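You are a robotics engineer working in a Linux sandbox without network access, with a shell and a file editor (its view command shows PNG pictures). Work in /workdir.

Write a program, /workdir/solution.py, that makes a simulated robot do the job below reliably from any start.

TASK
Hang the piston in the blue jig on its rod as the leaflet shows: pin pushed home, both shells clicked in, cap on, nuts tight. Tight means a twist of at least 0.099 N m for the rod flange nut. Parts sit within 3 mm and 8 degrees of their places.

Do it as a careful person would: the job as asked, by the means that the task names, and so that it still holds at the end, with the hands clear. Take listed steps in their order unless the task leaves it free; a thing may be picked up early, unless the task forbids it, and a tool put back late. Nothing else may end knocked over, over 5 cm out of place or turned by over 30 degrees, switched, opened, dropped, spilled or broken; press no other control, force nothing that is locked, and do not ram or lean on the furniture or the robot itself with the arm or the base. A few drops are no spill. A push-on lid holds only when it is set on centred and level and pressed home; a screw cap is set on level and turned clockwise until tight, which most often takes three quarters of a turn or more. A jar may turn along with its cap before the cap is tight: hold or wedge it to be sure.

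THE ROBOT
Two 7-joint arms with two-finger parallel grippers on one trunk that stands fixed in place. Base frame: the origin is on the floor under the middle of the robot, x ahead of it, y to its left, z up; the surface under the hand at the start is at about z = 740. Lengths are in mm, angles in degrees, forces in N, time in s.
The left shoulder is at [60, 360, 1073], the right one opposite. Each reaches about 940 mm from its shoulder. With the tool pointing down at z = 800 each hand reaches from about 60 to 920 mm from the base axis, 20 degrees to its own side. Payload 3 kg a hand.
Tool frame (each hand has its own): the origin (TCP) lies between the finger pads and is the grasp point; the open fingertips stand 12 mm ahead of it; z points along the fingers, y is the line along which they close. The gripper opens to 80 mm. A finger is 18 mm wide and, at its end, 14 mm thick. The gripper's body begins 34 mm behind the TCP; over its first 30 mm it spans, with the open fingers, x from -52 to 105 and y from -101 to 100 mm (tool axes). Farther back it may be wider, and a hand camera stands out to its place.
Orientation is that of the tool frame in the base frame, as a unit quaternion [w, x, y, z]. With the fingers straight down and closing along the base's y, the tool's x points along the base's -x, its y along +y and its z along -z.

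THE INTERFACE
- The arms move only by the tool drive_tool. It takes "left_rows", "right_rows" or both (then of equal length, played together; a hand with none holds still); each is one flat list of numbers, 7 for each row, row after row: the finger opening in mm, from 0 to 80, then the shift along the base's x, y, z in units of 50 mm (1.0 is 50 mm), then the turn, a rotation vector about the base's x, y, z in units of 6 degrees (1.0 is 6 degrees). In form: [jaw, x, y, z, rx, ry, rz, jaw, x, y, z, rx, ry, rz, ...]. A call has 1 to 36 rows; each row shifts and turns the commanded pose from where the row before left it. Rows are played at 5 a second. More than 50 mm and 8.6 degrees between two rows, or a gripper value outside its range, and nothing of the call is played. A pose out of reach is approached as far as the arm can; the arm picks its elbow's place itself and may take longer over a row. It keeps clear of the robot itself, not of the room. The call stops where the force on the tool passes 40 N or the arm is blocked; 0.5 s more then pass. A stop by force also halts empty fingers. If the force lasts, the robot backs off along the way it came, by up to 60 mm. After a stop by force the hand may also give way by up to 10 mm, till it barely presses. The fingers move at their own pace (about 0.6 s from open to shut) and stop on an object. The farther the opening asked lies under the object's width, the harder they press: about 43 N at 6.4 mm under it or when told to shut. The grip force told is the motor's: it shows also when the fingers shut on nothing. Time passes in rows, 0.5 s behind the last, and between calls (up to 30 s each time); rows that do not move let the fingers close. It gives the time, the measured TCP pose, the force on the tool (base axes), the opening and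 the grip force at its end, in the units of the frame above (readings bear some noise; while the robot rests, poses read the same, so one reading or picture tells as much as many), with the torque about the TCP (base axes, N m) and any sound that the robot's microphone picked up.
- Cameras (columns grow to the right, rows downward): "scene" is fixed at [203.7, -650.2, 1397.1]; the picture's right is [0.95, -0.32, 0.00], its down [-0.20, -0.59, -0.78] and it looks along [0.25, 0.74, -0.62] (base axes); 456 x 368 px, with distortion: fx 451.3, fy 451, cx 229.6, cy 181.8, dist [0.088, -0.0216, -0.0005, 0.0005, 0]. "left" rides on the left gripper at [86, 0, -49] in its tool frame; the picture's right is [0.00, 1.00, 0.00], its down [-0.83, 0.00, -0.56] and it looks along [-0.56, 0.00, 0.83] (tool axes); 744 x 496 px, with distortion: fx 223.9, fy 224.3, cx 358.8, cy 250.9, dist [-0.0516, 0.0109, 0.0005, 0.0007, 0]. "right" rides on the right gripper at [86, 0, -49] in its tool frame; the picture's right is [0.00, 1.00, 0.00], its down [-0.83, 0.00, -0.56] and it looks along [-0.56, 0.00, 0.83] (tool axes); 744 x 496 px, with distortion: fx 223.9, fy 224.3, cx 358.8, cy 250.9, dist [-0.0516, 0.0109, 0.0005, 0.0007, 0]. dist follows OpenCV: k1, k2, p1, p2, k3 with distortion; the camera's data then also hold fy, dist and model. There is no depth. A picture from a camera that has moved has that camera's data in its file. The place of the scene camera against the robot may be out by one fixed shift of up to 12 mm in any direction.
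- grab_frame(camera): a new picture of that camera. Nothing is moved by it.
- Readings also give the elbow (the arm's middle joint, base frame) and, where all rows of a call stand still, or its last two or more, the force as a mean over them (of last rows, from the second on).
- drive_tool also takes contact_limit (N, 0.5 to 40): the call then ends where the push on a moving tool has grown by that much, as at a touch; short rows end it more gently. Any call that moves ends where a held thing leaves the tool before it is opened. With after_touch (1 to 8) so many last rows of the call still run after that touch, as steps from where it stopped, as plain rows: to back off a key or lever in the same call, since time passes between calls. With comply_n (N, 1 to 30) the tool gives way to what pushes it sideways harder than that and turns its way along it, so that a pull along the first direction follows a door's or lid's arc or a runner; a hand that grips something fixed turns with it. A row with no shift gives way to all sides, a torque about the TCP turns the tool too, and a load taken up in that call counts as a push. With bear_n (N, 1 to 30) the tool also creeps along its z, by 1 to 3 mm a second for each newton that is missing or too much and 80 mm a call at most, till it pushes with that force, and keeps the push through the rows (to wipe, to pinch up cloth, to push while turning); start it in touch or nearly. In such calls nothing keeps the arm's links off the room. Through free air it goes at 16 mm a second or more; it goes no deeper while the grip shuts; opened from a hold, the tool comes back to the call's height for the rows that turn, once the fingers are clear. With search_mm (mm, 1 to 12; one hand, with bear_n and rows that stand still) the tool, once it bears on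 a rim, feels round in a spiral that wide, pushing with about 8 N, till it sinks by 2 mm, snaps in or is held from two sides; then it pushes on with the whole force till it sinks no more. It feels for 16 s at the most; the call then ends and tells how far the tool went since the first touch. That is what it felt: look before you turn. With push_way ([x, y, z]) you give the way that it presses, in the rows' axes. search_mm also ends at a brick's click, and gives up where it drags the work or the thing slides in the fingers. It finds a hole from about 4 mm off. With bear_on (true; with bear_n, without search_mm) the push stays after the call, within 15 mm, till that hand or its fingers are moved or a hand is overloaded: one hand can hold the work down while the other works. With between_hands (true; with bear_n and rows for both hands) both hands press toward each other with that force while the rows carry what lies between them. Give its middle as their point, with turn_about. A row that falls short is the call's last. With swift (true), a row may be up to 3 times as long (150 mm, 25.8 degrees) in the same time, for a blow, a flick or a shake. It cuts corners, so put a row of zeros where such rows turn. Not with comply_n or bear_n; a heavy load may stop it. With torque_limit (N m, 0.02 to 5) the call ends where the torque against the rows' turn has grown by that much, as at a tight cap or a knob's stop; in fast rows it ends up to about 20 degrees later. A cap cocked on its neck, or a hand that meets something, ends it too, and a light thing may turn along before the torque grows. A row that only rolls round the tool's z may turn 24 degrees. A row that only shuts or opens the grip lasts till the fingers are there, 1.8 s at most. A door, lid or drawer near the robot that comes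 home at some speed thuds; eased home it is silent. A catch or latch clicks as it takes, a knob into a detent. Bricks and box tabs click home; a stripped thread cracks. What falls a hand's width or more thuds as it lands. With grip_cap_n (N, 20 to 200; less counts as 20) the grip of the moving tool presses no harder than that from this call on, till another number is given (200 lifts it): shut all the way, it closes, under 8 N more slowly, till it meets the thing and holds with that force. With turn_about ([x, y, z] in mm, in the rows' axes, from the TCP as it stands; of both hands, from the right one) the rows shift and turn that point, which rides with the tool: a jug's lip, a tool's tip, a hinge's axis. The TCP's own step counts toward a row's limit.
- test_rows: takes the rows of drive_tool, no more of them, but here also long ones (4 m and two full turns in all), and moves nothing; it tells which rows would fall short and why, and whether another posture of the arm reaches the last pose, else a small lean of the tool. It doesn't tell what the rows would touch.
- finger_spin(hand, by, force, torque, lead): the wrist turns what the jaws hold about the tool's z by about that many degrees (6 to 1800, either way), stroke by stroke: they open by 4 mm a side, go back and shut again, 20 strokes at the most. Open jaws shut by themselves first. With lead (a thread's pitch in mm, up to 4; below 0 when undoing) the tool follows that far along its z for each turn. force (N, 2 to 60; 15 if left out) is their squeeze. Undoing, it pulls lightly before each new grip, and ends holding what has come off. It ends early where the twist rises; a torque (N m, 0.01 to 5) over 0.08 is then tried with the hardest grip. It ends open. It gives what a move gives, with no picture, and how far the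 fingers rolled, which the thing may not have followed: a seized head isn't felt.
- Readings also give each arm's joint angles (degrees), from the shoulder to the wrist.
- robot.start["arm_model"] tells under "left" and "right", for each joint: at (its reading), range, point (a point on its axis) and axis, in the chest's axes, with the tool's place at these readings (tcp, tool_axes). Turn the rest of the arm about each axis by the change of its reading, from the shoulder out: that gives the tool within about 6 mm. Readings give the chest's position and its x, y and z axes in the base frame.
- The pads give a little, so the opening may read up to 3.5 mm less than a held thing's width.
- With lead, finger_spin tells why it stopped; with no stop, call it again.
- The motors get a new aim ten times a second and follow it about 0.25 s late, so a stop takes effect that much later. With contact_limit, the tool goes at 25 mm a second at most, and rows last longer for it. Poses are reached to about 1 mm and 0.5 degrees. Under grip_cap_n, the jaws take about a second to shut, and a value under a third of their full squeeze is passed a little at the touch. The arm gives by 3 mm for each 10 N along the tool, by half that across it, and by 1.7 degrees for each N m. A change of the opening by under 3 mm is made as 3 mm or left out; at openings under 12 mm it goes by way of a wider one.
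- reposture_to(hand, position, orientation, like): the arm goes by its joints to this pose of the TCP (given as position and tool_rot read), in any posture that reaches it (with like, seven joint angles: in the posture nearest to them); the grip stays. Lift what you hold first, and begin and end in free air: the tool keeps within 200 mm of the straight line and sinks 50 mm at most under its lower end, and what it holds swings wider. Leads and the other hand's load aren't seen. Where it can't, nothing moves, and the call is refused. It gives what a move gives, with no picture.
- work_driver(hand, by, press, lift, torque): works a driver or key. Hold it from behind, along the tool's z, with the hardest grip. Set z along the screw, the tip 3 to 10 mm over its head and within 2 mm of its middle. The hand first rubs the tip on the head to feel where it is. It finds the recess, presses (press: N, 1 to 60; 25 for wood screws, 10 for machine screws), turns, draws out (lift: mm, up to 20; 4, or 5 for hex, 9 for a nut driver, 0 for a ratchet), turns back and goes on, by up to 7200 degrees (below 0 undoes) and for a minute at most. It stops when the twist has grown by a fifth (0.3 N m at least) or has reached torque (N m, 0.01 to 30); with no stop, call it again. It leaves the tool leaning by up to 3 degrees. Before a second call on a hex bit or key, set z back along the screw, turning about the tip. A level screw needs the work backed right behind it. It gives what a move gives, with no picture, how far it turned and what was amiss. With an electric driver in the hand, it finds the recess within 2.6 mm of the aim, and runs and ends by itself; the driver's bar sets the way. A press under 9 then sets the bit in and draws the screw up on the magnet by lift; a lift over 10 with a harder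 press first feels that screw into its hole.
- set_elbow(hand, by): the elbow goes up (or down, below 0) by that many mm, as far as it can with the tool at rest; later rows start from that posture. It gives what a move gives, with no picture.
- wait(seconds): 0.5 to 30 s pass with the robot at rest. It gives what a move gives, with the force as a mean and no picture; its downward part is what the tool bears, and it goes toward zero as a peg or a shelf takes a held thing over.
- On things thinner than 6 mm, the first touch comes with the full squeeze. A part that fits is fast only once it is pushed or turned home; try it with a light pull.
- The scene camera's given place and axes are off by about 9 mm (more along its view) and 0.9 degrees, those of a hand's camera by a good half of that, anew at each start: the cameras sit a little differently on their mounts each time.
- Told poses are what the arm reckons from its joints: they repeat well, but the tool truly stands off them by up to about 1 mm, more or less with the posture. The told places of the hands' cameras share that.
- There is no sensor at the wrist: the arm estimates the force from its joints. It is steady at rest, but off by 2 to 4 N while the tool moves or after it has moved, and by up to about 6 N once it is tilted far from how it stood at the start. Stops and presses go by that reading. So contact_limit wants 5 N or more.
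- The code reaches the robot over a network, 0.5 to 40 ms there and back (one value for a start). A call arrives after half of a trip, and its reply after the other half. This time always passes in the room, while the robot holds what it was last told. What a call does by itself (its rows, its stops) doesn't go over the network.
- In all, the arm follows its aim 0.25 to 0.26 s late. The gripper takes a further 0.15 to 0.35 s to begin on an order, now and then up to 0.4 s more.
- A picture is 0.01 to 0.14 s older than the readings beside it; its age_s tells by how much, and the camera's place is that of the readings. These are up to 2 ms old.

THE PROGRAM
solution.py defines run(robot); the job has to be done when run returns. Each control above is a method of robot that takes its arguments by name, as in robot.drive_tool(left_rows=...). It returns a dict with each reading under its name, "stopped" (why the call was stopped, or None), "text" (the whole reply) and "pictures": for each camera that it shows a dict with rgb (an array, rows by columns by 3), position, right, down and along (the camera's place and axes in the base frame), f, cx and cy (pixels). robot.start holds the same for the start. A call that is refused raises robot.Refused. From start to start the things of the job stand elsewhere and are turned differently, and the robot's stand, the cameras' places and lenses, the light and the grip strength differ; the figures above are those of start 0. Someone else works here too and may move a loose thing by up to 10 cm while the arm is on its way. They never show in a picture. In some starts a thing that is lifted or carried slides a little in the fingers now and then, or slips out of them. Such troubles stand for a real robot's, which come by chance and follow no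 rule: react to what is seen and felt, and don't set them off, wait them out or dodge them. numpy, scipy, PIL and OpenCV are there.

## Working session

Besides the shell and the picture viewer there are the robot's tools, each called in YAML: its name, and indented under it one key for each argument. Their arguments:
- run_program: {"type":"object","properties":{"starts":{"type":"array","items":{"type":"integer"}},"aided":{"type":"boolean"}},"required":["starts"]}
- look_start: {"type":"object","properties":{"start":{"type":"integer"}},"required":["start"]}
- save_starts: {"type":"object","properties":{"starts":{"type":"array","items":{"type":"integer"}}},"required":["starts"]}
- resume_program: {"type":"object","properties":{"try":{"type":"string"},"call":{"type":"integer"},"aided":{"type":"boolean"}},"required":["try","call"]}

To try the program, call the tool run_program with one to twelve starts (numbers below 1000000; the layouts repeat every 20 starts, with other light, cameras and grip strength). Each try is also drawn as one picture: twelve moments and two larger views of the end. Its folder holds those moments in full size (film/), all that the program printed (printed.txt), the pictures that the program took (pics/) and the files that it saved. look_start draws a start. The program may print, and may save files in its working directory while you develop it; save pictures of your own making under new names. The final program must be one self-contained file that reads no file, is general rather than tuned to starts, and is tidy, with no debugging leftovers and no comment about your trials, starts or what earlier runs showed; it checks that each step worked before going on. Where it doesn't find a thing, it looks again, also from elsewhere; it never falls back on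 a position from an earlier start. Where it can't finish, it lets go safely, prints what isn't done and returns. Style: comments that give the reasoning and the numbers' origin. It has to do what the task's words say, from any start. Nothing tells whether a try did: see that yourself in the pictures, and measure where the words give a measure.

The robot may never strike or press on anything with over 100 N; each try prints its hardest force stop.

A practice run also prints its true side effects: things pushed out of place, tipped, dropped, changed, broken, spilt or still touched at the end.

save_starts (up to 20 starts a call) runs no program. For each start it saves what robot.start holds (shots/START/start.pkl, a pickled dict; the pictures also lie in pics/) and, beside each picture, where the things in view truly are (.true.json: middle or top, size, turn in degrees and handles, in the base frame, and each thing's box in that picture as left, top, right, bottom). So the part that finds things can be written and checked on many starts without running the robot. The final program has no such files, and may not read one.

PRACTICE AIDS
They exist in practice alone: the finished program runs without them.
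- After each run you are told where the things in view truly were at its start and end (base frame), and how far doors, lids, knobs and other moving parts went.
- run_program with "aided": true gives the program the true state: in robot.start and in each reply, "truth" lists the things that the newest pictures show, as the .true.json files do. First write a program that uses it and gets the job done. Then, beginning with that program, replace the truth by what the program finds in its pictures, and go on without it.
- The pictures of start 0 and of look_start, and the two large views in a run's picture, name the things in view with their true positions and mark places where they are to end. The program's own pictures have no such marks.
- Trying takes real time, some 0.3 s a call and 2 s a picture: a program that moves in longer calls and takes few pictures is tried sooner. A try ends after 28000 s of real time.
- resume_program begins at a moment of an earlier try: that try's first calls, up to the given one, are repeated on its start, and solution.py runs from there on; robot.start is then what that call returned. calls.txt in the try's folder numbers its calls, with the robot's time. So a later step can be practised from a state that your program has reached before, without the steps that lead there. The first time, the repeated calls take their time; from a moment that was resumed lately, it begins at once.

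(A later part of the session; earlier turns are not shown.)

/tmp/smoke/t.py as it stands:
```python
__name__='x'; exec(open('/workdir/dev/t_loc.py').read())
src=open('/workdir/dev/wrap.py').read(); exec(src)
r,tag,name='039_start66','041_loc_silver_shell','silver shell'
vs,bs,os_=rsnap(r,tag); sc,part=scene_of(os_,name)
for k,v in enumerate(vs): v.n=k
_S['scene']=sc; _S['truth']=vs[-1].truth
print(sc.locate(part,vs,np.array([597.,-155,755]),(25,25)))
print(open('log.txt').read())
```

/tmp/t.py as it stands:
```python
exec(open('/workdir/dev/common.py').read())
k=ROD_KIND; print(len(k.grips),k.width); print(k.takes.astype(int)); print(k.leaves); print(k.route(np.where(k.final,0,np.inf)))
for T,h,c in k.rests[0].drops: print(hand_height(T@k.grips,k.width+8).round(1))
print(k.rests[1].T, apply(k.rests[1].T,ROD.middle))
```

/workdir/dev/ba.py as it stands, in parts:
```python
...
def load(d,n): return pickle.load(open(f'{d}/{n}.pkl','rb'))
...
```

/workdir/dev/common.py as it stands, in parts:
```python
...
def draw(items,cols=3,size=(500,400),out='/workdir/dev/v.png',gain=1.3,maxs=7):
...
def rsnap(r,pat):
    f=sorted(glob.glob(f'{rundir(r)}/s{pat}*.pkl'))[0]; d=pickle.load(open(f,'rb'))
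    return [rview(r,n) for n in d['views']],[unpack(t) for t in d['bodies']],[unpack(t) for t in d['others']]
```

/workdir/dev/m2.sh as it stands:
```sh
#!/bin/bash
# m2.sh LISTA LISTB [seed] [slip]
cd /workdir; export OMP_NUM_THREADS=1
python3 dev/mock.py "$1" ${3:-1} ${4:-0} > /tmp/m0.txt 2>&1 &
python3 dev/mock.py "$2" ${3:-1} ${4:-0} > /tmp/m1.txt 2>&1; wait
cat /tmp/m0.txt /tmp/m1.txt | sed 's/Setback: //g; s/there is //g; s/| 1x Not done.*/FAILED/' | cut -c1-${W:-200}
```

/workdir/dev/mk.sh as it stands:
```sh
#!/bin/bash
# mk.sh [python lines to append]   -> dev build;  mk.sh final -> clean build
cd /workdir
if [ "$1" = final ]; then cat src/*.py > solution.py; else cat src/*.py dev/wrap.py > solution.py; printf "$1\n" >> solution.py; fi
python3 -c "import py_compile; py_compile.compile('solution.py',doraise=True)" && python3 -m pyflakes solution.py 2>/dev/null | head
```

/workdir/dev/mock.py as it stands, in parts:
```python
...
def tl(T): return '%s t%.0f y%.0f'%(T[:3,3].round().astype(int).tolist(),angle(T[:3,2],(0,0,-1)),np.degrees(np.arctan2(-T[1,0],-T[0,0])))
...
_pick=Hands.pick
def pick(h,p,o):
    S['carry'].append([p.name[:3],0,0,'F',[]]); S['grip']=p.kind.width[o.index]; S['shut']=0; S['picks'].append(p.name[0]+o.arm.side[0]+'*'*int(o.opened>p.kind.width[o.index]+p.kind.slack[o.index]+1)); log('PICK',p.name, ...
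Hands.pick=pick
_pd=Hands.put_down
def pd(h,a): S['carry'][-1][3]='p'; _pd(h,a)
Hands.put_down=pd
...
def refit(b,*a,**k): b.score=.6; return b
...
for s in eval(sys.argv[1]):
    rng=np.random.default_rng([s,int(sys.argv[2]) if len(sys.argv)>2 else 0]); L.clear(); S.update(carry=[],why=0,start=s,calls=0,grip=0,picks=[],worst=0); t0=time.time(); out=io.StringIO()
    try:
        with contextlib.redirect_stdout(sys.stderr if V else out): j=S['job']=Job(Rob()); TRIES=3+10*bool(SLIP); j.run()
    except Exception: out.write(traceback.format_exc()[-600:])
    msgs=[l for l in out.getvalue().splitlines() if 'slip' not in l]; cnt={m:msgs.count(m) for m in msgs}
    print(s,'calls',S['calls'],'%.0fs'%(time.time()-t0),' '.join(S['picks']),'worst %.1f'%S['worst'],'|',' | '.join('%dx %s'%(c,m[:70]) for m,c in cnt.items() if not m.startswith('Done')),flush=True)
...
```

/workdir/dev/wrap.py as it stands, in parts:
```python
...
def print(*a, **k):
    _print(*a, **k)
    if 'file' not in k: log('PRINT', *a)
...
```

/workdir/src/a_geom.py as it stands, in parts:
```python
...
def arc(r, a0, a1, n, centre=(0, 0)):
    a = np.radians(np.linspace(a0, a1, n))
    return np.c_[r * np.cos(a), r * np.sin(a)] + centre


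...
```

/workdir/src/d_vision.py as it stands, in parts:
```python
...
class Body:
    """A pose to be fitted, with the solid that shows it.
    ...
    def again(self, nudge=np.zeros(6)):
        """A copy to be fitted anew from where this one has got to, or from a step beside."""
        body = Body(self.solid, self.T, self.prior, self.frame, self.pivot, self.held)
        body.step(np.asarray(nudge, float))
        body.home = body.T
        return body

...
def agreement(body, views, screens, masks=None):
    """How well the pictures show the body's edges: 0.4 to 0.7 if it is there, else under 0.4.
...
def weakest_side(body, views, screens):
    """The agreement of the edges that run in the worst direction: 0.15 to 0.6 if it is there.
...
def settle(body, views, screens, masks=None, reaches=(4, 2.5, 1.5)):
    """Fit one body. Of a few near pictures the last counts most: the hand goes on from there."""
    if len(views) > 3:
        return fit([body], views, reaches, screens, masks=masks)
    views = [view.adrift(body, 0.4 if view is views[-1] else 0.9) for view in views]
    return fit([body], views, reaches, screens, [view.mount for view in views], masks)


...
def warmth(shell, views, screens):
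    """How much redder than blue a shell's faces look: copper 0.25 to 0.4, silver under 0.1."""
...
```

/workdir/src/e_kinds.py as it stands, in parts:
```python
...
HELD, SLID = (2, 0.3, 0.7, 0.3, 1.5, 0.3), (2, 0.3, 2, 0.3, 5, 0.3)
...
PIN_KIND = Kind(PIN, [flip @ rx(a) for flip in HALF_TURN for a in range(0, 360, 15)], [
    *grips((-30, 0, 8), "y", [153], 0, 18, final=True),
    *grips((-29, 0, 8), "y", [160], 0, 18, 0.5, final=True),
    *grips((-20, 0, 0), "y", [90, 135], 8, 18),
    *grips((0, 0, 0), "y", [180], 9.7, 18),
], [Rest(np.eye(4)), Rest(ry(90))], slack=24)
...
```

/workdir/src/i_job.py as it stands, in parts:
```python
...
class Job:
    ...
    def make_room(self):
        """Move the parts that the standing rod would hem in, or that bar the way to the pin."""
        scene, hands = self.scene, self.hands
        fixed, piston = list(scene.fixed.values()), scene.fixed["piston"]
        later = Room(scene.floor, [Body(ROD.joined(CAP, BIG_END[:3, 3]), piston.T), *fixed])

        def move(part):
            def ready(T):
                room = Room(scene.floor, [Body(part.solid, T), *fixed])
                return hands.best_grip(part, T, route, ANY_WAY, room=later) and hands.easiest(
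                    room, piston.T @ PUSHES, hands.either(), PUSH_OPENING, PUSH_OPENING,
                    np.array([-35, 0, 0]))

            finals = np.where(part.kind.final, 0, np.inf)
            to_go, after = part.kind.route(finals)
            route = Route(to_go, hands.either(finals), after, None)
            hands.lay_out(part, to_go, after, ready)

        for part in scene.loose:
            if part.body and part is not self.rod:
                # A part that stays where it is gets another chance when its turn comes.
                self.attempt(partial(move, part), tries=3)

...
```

```bash
cd /workdir && python3 - <<'E'
p='dev/mock.py'; s=open(p).read()
s=s.replace("tl(o.tool)); _pick(h,p,o)","tl(o.tool))\n    S[p.name]=S.get(p.name,0)+1\n    if os.environ.get('MISS') and S[p.name]<=3 and p.kind is not PIN_KIND: S['grip']=0\n    _pick(h,p,o)")
s=s.replace("L.clear(); S.update(","L.clear(); S.clear(); S.update(").replace("TRIES=3+10*bool(SLIP)","TRIES=3+10*bool(SLIP or os.environ.get('MISS'))")
s=s.replace("if 'slip' not in l]","if 'slip' not in l and 'missed' not in l]")
open(p,'w').write(s)
E
MISS=1 timeout 500 dev/m2.sh "[11,14]" "[3,8]" 1 0 | cut -c1-260; dev/mk.sh "TRIES=12"; cd /tmp/smoke && timeout 70 python3 t.py | tail -2
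```

```text
11 calls 861 107s (early) (early) cr* (early) (early) DRAG rr rr rl DRAG rl pl cl cl DRAG cl cl sr sr sr DRAG sr sr cr cr cr* DRAG cr fr fr fr DRAG fr fr sr sr sr DRAG sr worst 1.4 | 
14 calls 1010 119s (early) (early) DRAG rr rr rl DRAG rl pl cl cl cl DRAG cl cl cl sl* sr* DRAG sr sr cl cl DRAG cl fr fr fr DRAG fr fr sr sr sr DRAG sl sl worst 1.7 | 
3 calls 1004 99s rr rl rl DRAG rl rl pl cr cr cl DRAG cl cl sr sl sl DRAG sl sl cl cl cl DRAG cl cl fr DRAG fr fr fl fl fl sr* DRAG sr sr sr worst 1.4 | 
8 calls 901 236s (early) (early) fl (early) (early) fl* (early) (early) fl* rr rl rr DRAG rl pl cr cr cr DRAG cl cl cl cl DRAG cr cr cl sl sl sl DRAG sl sr cr cl DRAG DRAG DRAG DRAG DRAG DRAG DRAG DRA
      WHY dragged rod [-55.  23.   0.] left [618, 237, 776] t18 y-0 0.7
      WHY dragged copper shell [55. 23.  0.] left [515, -229, 773] t0 y-60 0.6
      WHY cap [-92.  24.  11.] yaw [ 5. 90. -5.] 18
      WHY dragged cap [-60.   0.   0.] right [526, 1, 777] t35 y120 0.8
      WHY dragged silver shell [-55.  23.   0.] left [502, -73, 776] t18 y-20 0.6
PRINT 0.4184605984996594
```

```bash
cd /workdir && MISS=1 OMP_NUM_THREADS=1 timeout 500 python3 dev/mock.py "[8]" 1 0 2>&1 | cut -c1-700 | head -40; python3 -c "
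import json; print(json.load(open('dev/layouts.json'))['8'])"
```

```text
8 calls 901 195s (early) (early) fl (early) (early) fl* (early) (early) fl* rr rl rr DRAG rl pl cr cr cr DRAG cl cl cl cl DRAG cr cr cl sl sl sl DRAG sl sr cr cl DRAG DRAG DRAG DRAG DRAG DRAG DRAG DRAG DRAG DRAG DRAG DRAG DRAG worst 1.4 | 13x Setback: there is no room to take the first nut | 1x Not done: tighten the first nut; turn the piston square again; tighten
      WHY dragged rod [-55.  23.   0.] left [618, 237, 776] t18 y-0 0.7
      WHY dragged copper shell [55. 23.  0.] left [515, -229, 773] t0 y-60 0.6
      WHY cap [-92.  24.  11.] yaw [ 5. 90. -5.] 18
      WHY dragged cap [-60.   0.   0.] right [526, 1, 777] t35 y120 0.8
      WHY dragged silver shell [-55.  23.   0.] left [502, -73, 776] t18 y-20 0.6
{'piston': [650.0, 0.0], 'leaflet': [910.0, 0.0, 0], 'board': [690.0, -210.0, 356.0], 'rod': [618.0, 209.0, -164.0], 'cap': [553.0, 25.0, 88.0], 'copper shell': [542.0, -203.0, 170.0], 'silver shell': [527.0, -39.0, 115.0], 'first nut': [739.0, 40.0, 0], 'second nut': [499.0, -189.0, 0]}
```

```bash
cd /workdir && sed -i 's/self.attempt(partial(move, part), tries=3)/self.attempt(partial(move, part), tries=6)/' src/i_job.py && grep -n "tries=6" src/i_job.py && dev/mk.sh "TRIES=12" && cp -r src dev/src_bak11
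```

```text
247:                self.attempt(partial(move, part), tries=6)
```

run_program:
  starts: [91,97,98,99,100,101,102,103]
  aided: true

```text
start 91: the program ran to its end; ended at 1111 s after 499 calls; force stops 0; side effects: none; picture: runs/048_start91/film.png
truly, at the start (base frame, mm): short connecting rod middle [517.0, 167.0, 751.0], turned -164.0 degrees; short wrist pin middle [602.0, -152.0, 757.0], turned -95.0 degrees; rod cap middle [541.0, -53.0, 754.0], turned -170.0 degrees; copper bearing shell middle [818.0, -7.0, 749.0], turned -165.0 degrees; silver bearing shell middle [696.0, -149.0, 749.0], turned -61.0 degrees; rod flange nut middle [470.0, -279.0, 746.0], turned -104.0 degrees; rod flange nut middle [494.0, 54.0, 746.0], turned 77.0 degrees; shell board middle [598.0, -192.0, 751.0], turned 175.0 degrees; scrap tray middle [680.0, -430.0, 755.0], turned -90.0 degrees; new piston middle [650.0, 0.0, 779.0], turned -180.0 degrees; wear plate middle [500.0, -545.0, 743.0], turned -90.0 degrees
truly, at the end (base frame, mm): short connecting rod middle [650.0, 0.0, 851.0], turned 0.0 degrees; short wrist pin middle [650.0, 0.0, 783.0], turned -91.0 degrees; rod cap middle [650.0, 0.0, 909.0], turned 0.0 degrees; copper bearing shell middle [650.0, 0.0, 884.0], turned -180.0 degrees; silver bearing shell middle [650.0, 0.0, 906.0], turned -180.0 degrees; rod flange nut middle [649.0, 30.0, 929.0], turned 143.0 degrees; rod flange nut middle [650.0, -30.0, 929.0], turned 22.0 degrees; shell board middle [599.0, -192.0, 751.0], turned 175.0 degrees
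Done: pin home, both shells clicked in, cap on, both nuts tight.
calls 499 views 85 time 1111 cpu 321

start 97: the program ran to its end; ended at 1256 s after 595 calls; force stops 0; side effects: none; picture: runs/048_start97/film.png
truly, at the start (base frame, mm): short connecting rod middle [538.0, 194.0, 751.0], turned -176.0 degrees; short wrist pin middle [745.0, -99.0, 757.0], turned -122.0 degrees; rod cap middle [744.0, 191.0, 754.0], turned 156.0 degrees; copper bearing shell middle [769.0, 3.0, 749.0], turned -23.0 degrees; silver bearing shell middle [592.0, -75.0, 749.0], turned -18.0 degrees; rod flange nut middle [470.0, 39.0, 746.0], turned 28.0 degrees; rod flange nut middle [616.0, 125.0, 746.0], turned 76.0 degrees; new piston middle [650.0, 50.0, 779.0], turned -180.0 degrees; shell board middle [724.0, -133.0, 751.0], turned 148.0 degrees
truly, at the end (base frame, mm): short connecting rod middle [650.0, 50.0, 851.0], turned 1.0 degrees; short wrist pin middle [650.0, 50.0, 783.0], turned -88.0 degrees; rod cap middle [649.0, 50.0, 909.0], turned 1.0 degrees; copper bearing shell middle [650.0, 50.0, 884.0], turned -1.0 degrees; rod flange nut middle [650.0, 20.0, 929.0], turned 143.0 degrees; rod flange nut middle [649.0, 80.0, 929.0], turned 21.0 degrees; hex key middle [500.0, -785.0, 788.0], turned -90.0 degrees; pump cover middle [500.0, -645.0, 755.0], turned -90.0 degrees; key block middle [500.0, -785.0, 760.0], turned -90.0 degrees; wear plate middle [500.0, -495.0, 743.0], turned -90.0 degrees; cover screw middle [612.0, -710.0, 766.0], turned -90.0 degrees; cover screw middle [612.0, -780.0, 766.0], turned -90.0 degrees; gear block middle [640.0, -745.0, 755.0], turned -90.0 degrees; new gear middle [665.0, -717.0, 783.0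], turned -90.0 degrees; new gear middle [665.0, -773.0, 783.0], turned -90.0 degrees
Setback: the pin is no longer where it was seen
Setback: the fingers missed the silver shell
Done: pin home, both shells clicked in, cap on, both nuts tight.
calls 595 views 91 time 1256 cpu 315

start 98: the program ran to its end; ended at 1325 s after 623 calls; force stops 0; side effects: none; picture: runs/048_start98/film.png
truly, at the start (base frame, mm): short connecting rod middle [583.0, 198.0, 751.0], turned -167.0 degrees; short wrist pin middle [703.0, -117.0, 757.0], turned -92.0 degrees; rod cap middle [748.0, 237.0, 754.0], turned 24.0 degrees; copper bearing shell middle [530.0, 58.0, 749.0], turned 98.0 degrees; silver bearing shell middle [760.0, 127.0, 749.0], turned 101.0 degrees; rod flange nut middle [546.0, 3.0, 746.0], turned 82.0 degrees; rod flange nut middle [532.0, -42.0, 746.0], turned 2.0 degrees; shell board middle [701.0, -157.0, 751.0], turned 178.0 degrees; new piston middle [650.0, 50.0, 779.0], turned -180.0 degrees; scrap tray middle [680.0, -380.0, 755.0], turned -90.0 degrees
truly, at the end (base frame, mm): short connecting rod middle [650.0, 50.0, 851.0], turned 1.0 degrees; short wrist pin middle [649.0, 50.0, 783.0], turned -88.0 degrees; rod cap middle [650.0, 50.0, 909.0], turned -179.0 degrees; copper bearing shell middle [650.0, 50.0, 884.0], turned 1.0 degrees; rod flange nut middle [649.0, 80.0, 929.0], turned 141.0 degrees; rod flange nut middle [650.0, 20.0, 929.0], turned -97.0 degrees; hex key middle [500.0, -785.0, 788.0], turned -90.0 degrees; pump cover middle [500.0, -645.0, 755.0], turned -90.0 degrees; key block middle [500.0, -785.0, 760.0], turned -90.0 degrees; wear plate middle [500.0, -495.0, 743.0], turned -90.0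 degrees; cover screw middle [612.0, -710.0, 766.0], turned -90.0 degrees; gear block middle [640.0, -745.0, 755.0], turned -90.0 degrees; new gear middle [665.0, -717.0, 783.0], turned -90.0 degrees; new gear middle [665.0, -773.0, 783.0], turned -90.0 degrees
Setback: the cap would not go in
Done: pin home, both shells clicked in, cap on, both nuts tight.
calls 623 views 84 time 1325 cpu 286

start 99: the program ran to its end; ended at 1313 s after 606 calls; force stops 0; side effects: none; picture: runs/048_start99/film.png
truly, at the start (base frame, mm): short connecting rod middle [529.0, 67.0, 751.0], turned -178.0 degrees; short wrist pin middle [709.0, -165.0, 757.0], turned -114.0 degrees; rod cap middle [705.0, 146.0, 754.0], turned -143.0 degrees; copper bearing shell middle [656.0, -373.0, 749.0], turned -134.0 degrees; silver bearing shell middle [473.0, -191.0, 749.0], turned -154.0 degrees; rod flange nut middle [621.0, 196.0, 746.0], turned 51.0 degrees; rod flange nut middle [578.0, -58.0, 746.0], turned 122.0 degrees; shell board middle [693.0, -201.0, 751.0], turned 156.0 degrees; new piston middle [650.0, -50.0, 779.0], turned -180.0 degrees; scrap tray middle [680.0, -480.0, 755.0], turned -90.0 degrees
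truly, at the end (base frame, mm): short connecting rod middle [650.0, -50.0, 851.0], turned 1.0 degrees; short wrist pin middle [649.0, -50.0, 783.0], turned 89.0 degrees; rod cap middle [650.0, -50.0, 909.0], turned -179.0 degrees; copper bearing shell middle [650.0, -50.0, 884.0], turned 1.0 degrees; silver bearing shell middle [650.0, -50.0, 906.0], turned 0.0 degrees; rod flange nut middle [650.0, -80.0, 929.0], turned 21.0 degrees; rod flange nut middle [649.0, -20.0, 929.0], turned 143.0 degrees
Setback: the silver shell slipped out of the fingers
Setback: the silver shell slipped out of the fingers
Setback: the cap slipped out of the fingers
Setback: the second nut slipped out of the fingers
Done: pin home, both shells clicked in, cap on, both nuts tight.
calls 606 views 105 time 1313 cpu 362

start 100: the program ran to its end; ended at 1899 s after 939 calls; force stops 0; side effects: none; picture: runs/048_start100/film.png
truly, at the start (base frame, mm): short connecting rod middle [406.0, 174.0, 751.0], turned -149.0 degrees; short wrist pin middle [614.0, -113.0, 757.0], turned -96.0 degrees; rod cap middle [593.0, 78.0, 754.0], turned -42.0 degrees; copper bearing shell middle [570.0, -300.0, 749.0], turned 143.0 degrees; silver bearing shell middle [342.0, 44.0, 749.0], turned 119.0 degrees; rod flange nut middle [326.0, -141.0, 746.0], turned -169.0 degrees; rod flange nut middle [453.0, -159.0, 746.0], turned -152.0 degrees; shell board middle [610.0, -153.0, 751.0], turned 174.0 degrees; new piston middle [500.0, 0.0, 779.0], turned -180.0 degrees; scrap tray middle [530.0, -430.0, 755.0], turned -90.0 degrees; leaflet middle [798.0, 22.0, 873.0], turned -82.0 degrees; wear plate middle [350.0, -545.0, 743.0], turned -90.0 degrees
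truly, at the end (base frame, mm): short connecting rod middle [500.0, 0.0, 851.0], turned -180.0 degrees; short wrist pin middle [500.0, 0.0, 783.0], turned -91.0 degrees; rod cap middle [500.0, -1.0, 909.0], turned -180.0 degrees; copper bearing shell middle [500.0, 0.0, 884.0], turned -2.0 degrees; rod flange nut middle [499.0, 30.0, 929.0], turned -39.0 degrees; rod flange nut middle [500.0, -30.0, 929.0], turned -159.0 degrees; pump cover middle [350.0, -695.0, 755.0], turned -90.0 degrees; hex key middle [350.0, -835.0, 788.0], turned -90.0 degrees; wear plate middle [350.0, -545.0, 743.0], turned -90.0 degrees; cover screw middle [462.0, -760.0, 766.0], turned -90.0 degrees; key block middle [350.0, -835.0, 760.0], turned -90.0 degrees; new gear middle [515.0, -767.0, 783.0], turned -90.0 degrees; cover screw middle [462.0, -830.0, 766.0], turned -90.0 degrees; gear block middle [490.0, -795.0, 755.0], turned -90.0 degrees; new gear middle [515.0, -823.0, 783.0], turned -90.0 degrees; rusty gear middle [601.0, -760.0, 757.0], turned -90.0 degrees
Setback: the rod would not go in
Setback: the silver shell slipped out of the fingers
Setback: the cap slipped out of the fingers
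Setback: the cap slipped out of the fingers
Setback: the cap slipped out of the fingers
Setback: the cap slipped out of the fingers
Setback: the cap slipped out of the fingers
Setback: the fingers missed the cap
Setback: the second nut slipped out of the fingers
Done: pin home, both shells clicked in, cap on, both nuts tight.
calls 939 views 155 time 1899 cpu 568

start 101: the program ran to its end; ended at 984 s after 430 calls; force stops 0; side effects: none; picture: runs/048_start101/film.png
truly, at the start (base frame, mm): short connecting rod middle [677.0, 221.0, 751.0], turned -164.0 degrees; short wrist pin middle [656.0, -84.0, 757.0], turned -95.0 degrees; rod cap middle [517.0, -42.0, 754.0], turned -2.0 degrees; copper bearing shell middle [526.0, -141.0, 749.0], turned 108.0 degrees; silver bearing shell middle [473.0, -197.0, 749.0], turned 134.0 degrees; rod flange nut middle [453.0, 111.0, 746.0], turned -67.0 degrees; rod flange nut middle [785.0, -118.0, 746.0], turned -13.0 degrees; new piston middle [650.0, 50.0, 779.0], turned -180.0 degrees; scrap tray middle [680.0, -380.0, 755.0], turned -90.0 degrees; shell board middle [652.0, -124.0, 751.0], turned 175.0 degrees; wear plate middle [500.0, -495.0, 743.0], turned -90.0 degrees
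truly, at the end (base frame, mm): short connecting rod middle [650.0, 50.0, 851.0], turned 0.0 degrees; short wrist pin middle [650.0, 50.0, 783.0], turned 88.0 degrees; rod cap middle [650.0, 50.0, 909.0], turned 179.0 degrees; copper bearing shell middle [650.0, 50.0, 884.0], turned -1.0 degrees; silver bearing shell middle [650.0, 50.0, 906.0], turned 180.0 degrees; rod flange nut middle [649.0, 20.0, 929.0], turned -100.0 degrees; rod flange nut middle [650.0, 80.0, 929.0], turned 21.0 degrees
Done: pin home, both shells clicked in, cap on, both nuts tight.
calls 430 views 67 time 984 cpu 254

start 102: the program ran to its end; ended at 1413 s after 660 calls; force stops 0; side effects: none; picture: runs/048_start102/film.png
truly, at the start (base frame, mm): short connecting rod middle [380.0, 157.0, 751.0], turned -94.0 degrees; short wrist pin middle [414.0, -87.0, 757.0], turned -83.0 degrees; rod cap middle [523.0, 169.0, 754.0], turned -108.0 degrees; copper bearing shell middle [302.0, 68.0, 749.0], turned -92.0 degrees; silver bearing shell middle [559.0, -94.0, 749.0], turned -49.0 degrees; rod flange nut middle [319.0, -184.0, 746.0], turned 50.0 degrees; rod flange nut middle [336.0, -144.0, 746.0], turned -173.0 degrees; leaflet middle [704.0, 46.0, 873.0], turned -89.0 degrees; new piston middle [450.0, 50.0, 779.0], turned -180.0 degrees; scrap tray middle [480.0, -380.0, 755.0], turned -90.0 degrees; shell board middle [419.0, -127.0, 751.0], turned -173.0 degrees
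truly, at the end (base frame, mm): short connecting rod middle [450.0, 50.0, 851.0], turned 1.0 degrees; rod cap middle [450.0, 49.0, 909.0], turned 0.0 degrees; copper bearing shell middle [450.0, 49.0, 884.0], turned 0.0 degrees; silver bearing shell middle [450.0, 49.0, 906.0], turned -180.0 degrees; rod flange nut middle [450.0, 19.0, 929.0], turned 26.0 degrees; rod flange nut middle [450.0, 79.0, 929.0], turned -39.0 degrees; hex key middle [300.0, -785.0, 788.0], turned -90.0 degrees; pump cover middle [300.0, -645.0, 755.0], turned -90.0 degrees; cover screw middle [412.0, -710.0, 766.0], turned -90.0 degrees; key block middle [300.0, -785.0, 760.0], turned -90.0 degrees; new gear middle [465.0, -717.0, 783.0], turned -90.0 degrees; cover screw middle [412.0, -780.0, 766.0], turned -90.0 degrees; gear block middle [440.0, -745.0, 755.0], turned -90.0 degrees; new gear middle [465.0, -773.0, 783.0], turned -90.0 degrees; wear plate middle [300.0, -495.0, 743.0], turned -90.0 degrees; rusty gear middle [551.0, -710.0, 757.0], turned -90.0 degrees
Setback: the copper shell is no longer where it was seen
Setback: the copper shell was not found
Done: pin home, both shells clicked in, cap on, both nuts tight.
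calls 660 views 105 time 1413 cpu 519

start 103: the program ran to its end; ended at 1435 s after 690 calls; force stops 0; side effects: none; picture: runs/048_start103/film.png
truly, at the start (base frame, mm): short connecting rod middle [484.0, 82.0, 751.0], turned 173.0 degrees; short wrist pin middle [487.0, -193.0, 757.0], turned -89.0 degrees; rod cap middle [691.0, 184.0, 754.0], turned 141.0 degrees; copper bearing shell middle [380.0, -230.0, 749.0], turned 49.0 degrees; silver bearing shell middle [449.0, -66.0, 749.0], turned 43.0 degrees; rod flange nut middle [566.0, -146.0, 746.0], turned 52.0 degrees; rod flange nut middle [620.0, -97.0, 746.0], turned -13.0 degrees; shell board middle [488.0, -233.0, 751.0], turned -179.0 degrees; new piston middle [550.0, -50.0, 779.0], turned -180.0 degrees; leaflet middle [807.0, -99.0, 873.0], turned -97.0 degrees; scrap tray middle [580.0, -480.0, 755.0], turned -90.0 degrees
truly, at the end (base frame, mm): short connecting rod middle [550.0, -50.0, 851.0], turned -180.0 degrees; rod cap middle [550.0, -50.0, 909.0], turned 0.0 degrees; copper bearing shell middle [550.0, -50.0, 884.0], turned 2.0 degrees; silver bearing shell middle [550.0, -50.0, 906.0], turned -179.0 degrees; rod flange nut middle [550.0, -80.0, 929.0], turned -98.0 degrees; rod flange nut middle [549.0, -20.0, 929.0], turned -158.0 degrees; shell board middle [488.0, -233.0, 751.0], turned -178.0 degrees; new piston middle [550.0, -50.0, 779.0], turned -180.0 degrees
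Setback: the rod slipped out of the fingers
Setback: the pin slipped out of the fingers
Setback: the copper shell slipped out of the fingers
Setback: the copper shell slipped out of the fingers
Setback: the silver shell slipped out of the fingers
Done: pin home, both shells clicked in, cap on, both nuts tight.
calls 690 views 111 time 1435 cpu 407
```

```bash
cd /workdir && cat > dev/ok.py <<'E'
# ok.py RUNPREFIX: the last true place of each part in the logged views
import pickle,glob,sys,numpy as np
for d in sorted(glob.glob(f'/workdir/runs/{sys.argv[1]}_*')):
    seen={}
    for f in sorted(glob.glob(d+'/v*.pkl')):
        tr=pickle.load(open(f,'rb'))['truth']; nuts=[t for t in tr if t['name'].endswith('flange nut')]
        for t in tr: seen[t['name']]=t
        if len(nuts)==2: both=nuts
    p=np.array(seen['new piston']['centre'])*(1,1,0)
    print(d[14:],' '.join('%s%s/%d'%(k[:6],(np.array(t['centre'])-p).astype(int).tolist(),t['tilt']) for k,t in [(n.split()[-1] if 'shell' not in n else n,seen[n]) for n in ('short wrist pin','copper bearing shell','silver bearing shell','rod cap')]+[('nut',t) for t in both]).replace(', ',','))
E
python3 dev/ok.py 048; python3 dev/ok.py 047; for s in 98 100; do echo == $s; grep -B200 "would not go in" runs/048_start$s/log.txt | grep -E "PICK|CHOSE|refit|slid|PRINT" | tail -8 | cut -c1-210;  grep -A200 "would not go in" runs/048_start$s/log.txt | grep -E "PICK|CHOSE|refit|slid|PRINT|locate" | head -10 | cut -c1-210; done
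```

```text
048_start100 pin[0,1,783]/90 copper[0,1,884]/0 silver[0,0,906]/180 cap[0,0,909]/180 nut[3,31,929]/0 nut[-3,-29,929]/0
048_start101 pin[0,0,783]/90 copper[0,0,884]/0 silver[0,0,906]/180 cap[0,0,909]/180 nut[-2,-30,929]/0 nut[1,30,929]/0
048_start102 pin[0,0,783]/90 copper[0,0,884]/0 silver[1,0,906]/180 cap[1,0,909]/180 nut[-4,-30,929]/0 nut[4,30,929]/0
048_start103 pin[0,0,783]/90 copper[0,0,884]/0 silver[0,0,906]/180 cap[0,0,909]/180 nut[-3,-30,929]/0 nut[3,30,929]/0
048_start91 pin[0,0,783]/90 copper[0,0,884]/0 silver[0,0,906]/180 cap[0,0,909]/180 nut[3,30,929]/0 nut[-4,-30,929]/0
048_start97 pin[-1,0,783]/90 copper[0,0,884]/0 silver[-1,0,906]/180 cap[-1,0,909]/180 nut[-4,-30,929]/0 nut[4,30,929]/0
048_start98 pin[-1,1,783]/90 copper[0,1,884]/0 silver[0,1,906]/180 cap[0,1,909]/180 nut[4,31,929]/0 nut[-3,-29,929]/0
048_start99 pin[-1,0,783]/90 copper[0,0,884]/0 silver[0,0,906]/180 cap[0,0,909]/180 nut[-2,-30,929]/0 nut[2,30,929]/0
047_start89 pin[0,0,783]/90 copper[0,1,884]/0 silver[0,0,906]/180 cap[0,0,909]/180 nut[3,30,929]/0 nut[-2,-29,929]/0
047_start90 pin[-1,0,783]/90 copper[0,1,884]/0 silver[0,1,906]/180 cap[0,1,909]/180 nut[-2,-29,929]/0 nut[1,30,929]/0
047_start91 pin[1,0,783]/90 copper[193,144,749]/90 silver[46,-149,749]/90 cap[-109,-53,754]/0 nut[-180,-279,746]/0 nut[-156,54,746]/0
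047_start92 pin[1,0,783]/90 copper[1,0,884]/0 silver[1,0,906]/180 cap[1,0,909]/180 nut[-3,-30,929]/0 nut[4,30,929]/0
047_start93 pin[0,0,783]/90 copper[0,0,884]/0 silver[0,0,906]/180 cap[0,0,909]/180 nut[-1,-30,929]/0 nut[2,30,929]/0
047_start94 pin[0,0,783]/90 copper[0,0,884]/0 silver[0,-1,906]/180 cap[0,-1,909]/180 nut[1,29,929]/0 nut[-2,-30,929]/0
047_start95 pin[0,1,783]/90 copper[0,-1,884]/1 silver[0,-1,906]/179 cap[0,-1,909]/179 nut[-1,-31,928]/1 nut[1,29,929]/1
047_start96 pin[0,0,783]/90 copper[0,1,884]/0 silver[0,1,906]/180 cap[0,1,909]/180 nut[4,31,929]/0 nut[-4,-29,929]/0
== 98
  slid? 0.65 [-0.4, -0.0, 0.3] 0.0
  refit cap held score 0.65 moved [-0.1, -0.0, 0.1] [0.0, 0.1, -0.1] at [700.0, 259.9, 824.7] TRUE-est [0.0, 0.1, -0.7] tilt 90 yaw 180.0
 PICK cap left grip 17 open 36 cost 10.7 [700.1, 256.6, 811.5] tilt 42 yaw -90
 CHOSE to fit the cap: left #0 cost 2.2 [651.3, 83.6, 913.7] tilt 48 yaw -90 
 slid? 0.58 [-8.3, -0.1, 3.5] -10.0
 refit cap held score 0.42 moved [-0.1, -0.1, -0.0] [-0.0, 1.1, -0.0] at [652.4, 51.0, 959.2] TRUE-est [-0.4, 0.0, 0.8] tilt 180 yaw -179.0
 refit rod  score 0.58 moved [0.0, -1.1, 0.2] [0.0, 0.0, -0.3] at [651.4, 49.5, 851.7] TRUE-est [-0.4, 0.5, -0.7] tilt 0 yaw 0.0
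PRINT Setback: the cap would not go in
PRINT Setback: the cap would not go in
 slid? 0.71 [0.9, 0.0, -0.4] -0.0
 refit cap held score 0.71 moved [0.9, 0.0, -0.4] [-0.0, -0.0, 0.0] at [659.6, 260.0, 825.6] TRUE-est [-1.6, -7.0, 8.4] tilt 80 yaw -20.0
  locate cap half (25, 25): [654.7, 244.8, 778.5] up [0.0, 1.0, -0.0] score 0.66  TRUE-est [0.3, 1.2, 0.5] tilt 90 yaw -20.0 
  locate cap half (25, 25): [654.7, 244.8, 778.5] up [0.0, 1.0, -0.0] score 0.66  TRUE-est [0.3, 1.2, 0.5] tilt 90 yaw -20.0 
 PICK cap left grip 11 open 36 cost 9.8 [657.1, 251.3, 809.3] tilt 78 yaw 70
 CHOSE to fit the cap: left #0 cost 1.2 [651.5, 80.3, 916.0] tilt 12 yaw -90 
 slid? 0.68 [-0.6, -0.0, -0.4] 0.0
 refit cap held score 0.66 moved [-0.2, -0.0, -0.6] [0.0, 0.1, -0.0] at [652.1, 49.5, 961.5] TRUE-est [-0.1, -0.5, -0.5] tilt 180 yaw -180.0
 refit rod  score 0.56 moved [-0.6, -0.3, 0.0] [0.1, -0.1, -0.0] at [650.9, 49.3, 851.7] TRUE-est [0.1, 0.7, -0.7] tilt 1 yaw 0.0
== 100
 PICK rod right grip 2 open 41 cost 11.7 [400.2, 171.2, 755.8] tilt 18 yaw -156
 CHOSE to fit the rod: right #0 cost 2.9 [494.9, 0.1, 845.9] tilt 72 yaw -180 
 slid? 0.48 [2.6, 0.0, 1.9] -1.0
 refit rod held score 0.10 moved [-0.3, 0.1, -0.1] [-0.0, -0.2, 0.1] at [498.3, 1.1, 890.5] TRUE-est [3.7, -0.1, 7.5] tilt 3 yaw 0.0
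 refit rod  score 0.64 moved [-1.1, 0.4, -0.0] [-0.0, -0.0, 0.1] at [498.5, 0.6, 808.5] TRUE-est [3.5, 0.4, 89.5] tilt 3 yaw 0.0
 refit piston  score 0.65 moved [0.1, 0.1, -0.0] [-0.0, 0.0, -0.1] at [498.5, 0.6, 779.0] TRUE-est [1.5, -0.6, 0.0] tilt 0 yaw -180.0
PRINT Setback: the rod would not go in
PRINT Setback: the rod would not go in
 slid? 0.70 [12.1, -0.1, -0.6] -15.0
 refit rod held score 0.02 moved [0.3, 0.0, -0.3] [-0.0, -0.6, -0.0] at [389.1, 210.2, 796.5] TRUE-est [-1.1, 11.8, -4.5] tilt 105 yaw -80.0
  locate rod half (25, 25): [388.9, 212.9, 751.0] up [-1.0, 0.0, -0.0] score 0.69  TRUE-est [1.1, -0.9, -0.0] tilt 90 yaw -74.0 (cpu 4s)
 PICK rod right grip 0 open 41 cost 12.0 [390.3, 205.2, 756.1] tilt 32 yaw 100
 CHOSE to fit the rod: right #1 cost 2.9 [503.6, 0.6, 842.6] tilt 58 yaw 180 
 slid? 0.62 [-0.7, -0.0, -0.1] 0.0
 refit rod held score 0.62 moved [-0.5, -0.0, -0.2] [-0.0, 0.2, 0.1] at [497.3, 1.4, 892.9] TRUE-est [0.7, 0.6, -0.9] tilt 0 yaw 180.0
 refit rod  score 0.65 moved [-1.0, -0.3, 0.5] [-0.0, -0.0, 0.1] at [498.6, -0.1, 809.0] TRUE-est [-0.6, 2.1, 83.0] tilt 0 yaw 180.0
 refit piston  score 0.62 moved [-0.4, -0.1, 0.3] [0.0, -0.0, 0.3] at [498.2, -0.2, 779.9] TRUE-est [1.8, 0.2, -0.9] tilt 0 yaw -180.0
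```

```bash
cd /workdir && echo == 97; grep -B14 -A8 "fingers missed" runs/048_start97/log.txt | grep -E "PICK|locate|PRINT|#" | tail -14| cut -c1-190; echo == 100; grep -B16 -A12 "fingers missed" runs/048_start100/log.txt | grep -E "PICK|locate|PRINT|#" | cut -c1-190 | tail -18; echo == 102; grep -E "locate copper|PRINT|SURVEY|LOOK|PICK copper" runs/048_start102/log.txt | cut -c1-190 | head -30
```

```text
== 97
  #278 t468 r drive [550.6, -57.2, 792.1] w 63.5 F [0.5, -1.8, 2.2] J [31, 32, 7, 123, -98, 42, -35]    
  locate silver shell half (25, 25): [590.4, -74.7, 749.0] up [-1.0, 0.0, 0.0] score 0.57  TRUE-est [1.6, -0.3, -0.0] tilt 90 yaw -18.0 
 PICK silver shell right grip 6 open 63 cost 29.0 [581.8, -68.6, 762.0] tilt 48 yaw 160
  #280 t471 r drive [550.7, -57.5, 792.1] w 63.5 F [0.5, -1.8, 2.0] J [31, 32, 7, 123, -98, 42, -35]    
  #281 t474 r drive{'contact_limit': 8.0} [581.8, -69.5, 762.3] w 63.5 F [1.7, -2.0, 3.4] J [30, 38, 5, 117, -102, 41, -34]    
  #282 t475 r drive [581.7, -69.5, 762.2] w 0.0 F [1.7, -1.7, 3.1] J [30, 38, 5, 117, -102, 41, -34]    
  #283 t477 r drive [581.7, -69.5, 762.2] w 63.1 F [1.8, -1.7, 3.1] J [30, 38, 5, 117, -102, 41, -34]    
PRINT Setback: the fingers missed the silver shell
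#284 t478 r drive [550.2, -58.3, 791.9] w 63.1 F [1.7, -1.3, 2.5] J [31, 32, 7, 123, -98, 42, -35]    
  #285 t480 l drive [300.3, 659.6, 989.9] w 62.7 F [0.6, -2.1, 0.3] J [-14, -27, -38, 154, -22, 50, -35]    
  #286 t481 r repos [487.7, -207.3, 842.2] w 63.1 F [2.7, 0.2, 2.4] J [26, 14, 5, 142, -77, 50, -19]    
  #287 t482 r repos [425.5, -358.3, 891.1] w 63.1 F [1.8, 2.2, 2.3] J [16, -4, -2, 156, -57, 51, -14]    
  #288 t484 r repos [362.6, -509.4, 940.8] w 63.1 F [1.2, 2.0, 2.5] J [1, -22, -20, 162, -41, 52, -22]    
  #289 t485 r repos [299.3, -659.9, 990.3] w 63.1 F [2.6, 1.8, 0.1] J [-14, -27, -38, 154, -21, 50, -35]    
== 100
  #704 t1250 l repos [640.8, 158.4, 914.0] w 75.1 F [0.2, 1.2, 2.0] J [54, 28, -38, 112, 22, 48, 34]    
  #705 t1251 l drive [641.8, 159.4, 814.8] w 75.1 F [0.9, -2.1, 2.1] J [48, 38, -30, 111, 30, 39, 29]    
  #707 t1252 l drive [526.6, 121.5, 804.1] w 75.1 F [2.2, -0.4, 2.0] J [61, 28, -30, 130, 31, 28, 35]    
  locate cap half (25, 25): [567.5, 119.2, 751.0] up [-1.0, 0.0, -0.0] score 0.70  TRUE-est [-0.5, -0.2, -0.0] tilt 90 yaw -58.0 (cpu 2s)
 PICK cap left grip 50 open 75 cost 28.0 [528.3, 123.3, 759.0] tilt 0 yaw 29
  #709 t1256 l drive [528.2, 123.3, 804.2] w 75.1 F [0.8, -1.6, 2.2] J [60, 29, -30, 130, 31, 28, 34]    
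  #710 t1259 l drive{'contact_limit': 8.0} [528.0, 123.3, 759.8] w 75.1 F [1.7, -0.4, 3.6] J [56, 35, -25, 128, 36, 24, 31]    
  #711 t1264 l drive [528.0, 123.1, 759.9] w 32.0 F [1.7, -0.5, 3.8] J [56, 35, -25, 128, 36, 24, 30]    
  #712 t1266 l drive [528.4, 123.1, 760.3] w 75.1 F [2.3, -0.9, 2.9] J [56, 34, -25, 128, 36, 24, 30]    
PRINT Setback: the fingers missed the cap
#713 t1267 l drive [527.8, 123.5, 805.0] w 75.1 F [0.4, 1.2, 1.5] J [60, 28, -30, 130, 30, 28, 34]    
  #714 t1270 l drive [528.0, 123.4, 804.9] w 52.0 F [0.5, 1.2, 1.5] J [60, 28, -30, 130, 30, 28, 34]    
  #715 t1272 l drive [528.2, 123.2, 954.8] w 52.0 F [1.8, 1.1, 2.2] J [72, 7, -45, 131, 7, 44, 50]    
  #716 t1274 l repos [557.8, 134.6, 953.9] w 52.0 F [-1.4, -0.9, 2.2] J [27, 11, -2, 122, -4, 52, -7]    
  #717 t1275 l repos [572.5, 140.9, 953.6] w 52.0 F [1.6, -1.1, 1.9] J [1, 13, 24, 120, -10, 52, -35]    
  #718 t1277 l repos [587.5, 146.3, 954.2] w 52.0 F [1.5, -0.6, 4.5] J [-24, 17, 47, 121, -17, 48, -62]    
  #719 t1278 l drive [587.1, 146.1, 814.2] w 52.0 F [0.7, 0.4, 1.8] J [-13, 34, 34, 121, -33, 34, -52]    
  #721 t1280 l drive [600.2, 127.4, 804.5] w 52.0 F [1.9, 0.9, 2.3] J [-16, 40, 39, 116, -41, 39, -86]    
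== 102
 SURVEY
 locate copper shell half (260, 360): [301.8, 68.8, 749.0] up [-1.0, 0.0, 0.0] score 0.72  TRUE-est [0.2, -0.8, 0.0] tilt 90 yaw -92.0 (cpu 13s)
  locate copper shell half (25, 25): NONE TRUE-est [0.2, -0.8, 0.0] tilt 90 yaw -92.0 (cpu 8s)
  locate copper shell half (130, 130): NONE TRUE-est [0.2, -0.8, 0.0] tilt 90 yaw -92.0 (cpu 12s)
PRINT Setback: the copper shell is no longer where it was seen
 LOOK_AROUND
 locate copper shell half (150, 150): NONE TRUE-est [0.2, -0.8, -1.0] tilt 90 yaw -92.0 (cpu 21s)
 SURVEY
 locate copper shell half (260, 360): NONE TRUE-est [-127.4, 67.7, 9.0] tilt 90 yaw -92.0 (cpu 54s)
 LOOK_AROUND
 locate copper shell half (60, 60): NONE TRUE-est [-187.2, -38.5, -8.6] tilt 90 yaw -92.0 (cpu 17s)
 LOOK_AROUND
 locate copper shell half (60, 60): NONE TRUE-est [-104.9, 76.8, -9.3] tilt 90 yaw -92.0 (cpu 16s)
 LOOK_AROUND
 locate copper shell half (60, 60): NONE TRUE-est [-96.6, 262.5, -2.2] tilt 90 yaw -92.0 (cpu 15s)
PRINT Setback: the copper shell was not found
 LOOK_AROUND
 locate copper shell half (150, 150): [302.2, 68.2, 749.0] up [-1.0, 0.0, -0.0] score 0.71  TRUE-est [-0.2, -0.2, 0.0] tilt 90 yaw -92.0 (cpu 3s)
  locate copper shell half (25, 25): [302.0, 68.4, 749.0] up [-1.0, 0.0, -0.0] score 0.69  TRUE-est [-0.0, -0.4, -0.0] tilt 90 yaw -92.0 
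 PICK copper shell right grip 6 open 58 cost 25.7 [305.6, 78.4, 762.0] tilt 48 yaw 70
  locate copper shell half (25, 25): [282.6, 139.8, 751.0] up [-0.0, 0.19, 0.98] score 0.74  TRUE-est [0.4, 0.2, 0.0] tilt 11 yaw 21.0 
  locate copper shell half (25, 25): [282.4, 139.8, 751.0] up [-0.0, 0.18, 0.98] score 0.73  TRUE-est [0.6, 0.2, 0.0] tilt 11 yaw 21.0 
 PICK copper shell right grip 0 open 31 cost 12.8 [276.1, 156.6, 772.0] tilt 10 yaw 111
PRINT Done: pin home, both shells clicked in, cap on, both nuts tight.
PRINT calls 660 views 105 time 1413 cpu 519
```

```bash
cd /workdir && ls runs/048_start102 | grep loc_copper | head -3; ls runs/048_start98 | grep cap_held; cat > /tmp/q.py <<'E'
__name__='x'; exec(open('/workdir/dev/t_loc.py').read())
fs=sorted(glob.glob('/workdir/runs/048_start102/s*_loc_copper_shell.pkl'))
vs0,bs0,_=rsnap('048_start102',fs[0].split('/')[-1][1:-4])
vs,bs,os_=rsnap('048_start102',fs[1].split('/')[-1][1:-4])
b=settle(bs0[0].again(),vs,os_); print(len(vs),b.score,weakest_side(b,vs,os_),warmth(b,vs,os_),[round(warmth(b,[v],os_),2) for v in vs],b.T[:3,3])
items=[(v,[b],'102 v%d'%v.n,os_) for v in vs]
f=[f for f in sorted(glob.glob('/workdir/runs/048_start98/s*_refit_cap_held.pkl'))][2]
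vs,bs,os_=rsnap('048_start98',f.split('/')[-1][1:-4]); body=bs[1]
loose = Body(body.solid, body.T, SLID, pivot=body.pivot, held=True)
slides = [(x, 0, z, 0, 0, 0) for r in (3.5, 7) for x, z in arc(r, 0, 135, 4)]
slid = refit(loose, vs, os_, slides + [(0, 0, 0, 0, a, 0) for a in (10, 20)], rounds=3)
print(f,slid.score,agreement(bs[0],vs,os_))
items+=[(vs[-1],[bs[0]],'98 stayed',os_),(vs[-1],[slid],'98 slid',os_)]
draw(items,cols=len(items),size=(380,380))
E
python3 /tmp/q.py
```

```text
s013_loc_copper_shell.pkl
s030_loc_copper_shell.pkl
s033_loc_copper_shell.pkl
s056_refit_cap_held.pkl
s060_refit_cap_held.pkl
s061_refit_cap_held.pkl
s067_refit_cap_held.pkl
2 0.810105756178388 0.7843175720045373 0.1430894136428833 [0.16, 0.13] [306.15  79.44 748.98]
/workdir/runs/048_start98/s061_refit_cap_held.pkl 0.6990644741899367 0.6425678178968494
```

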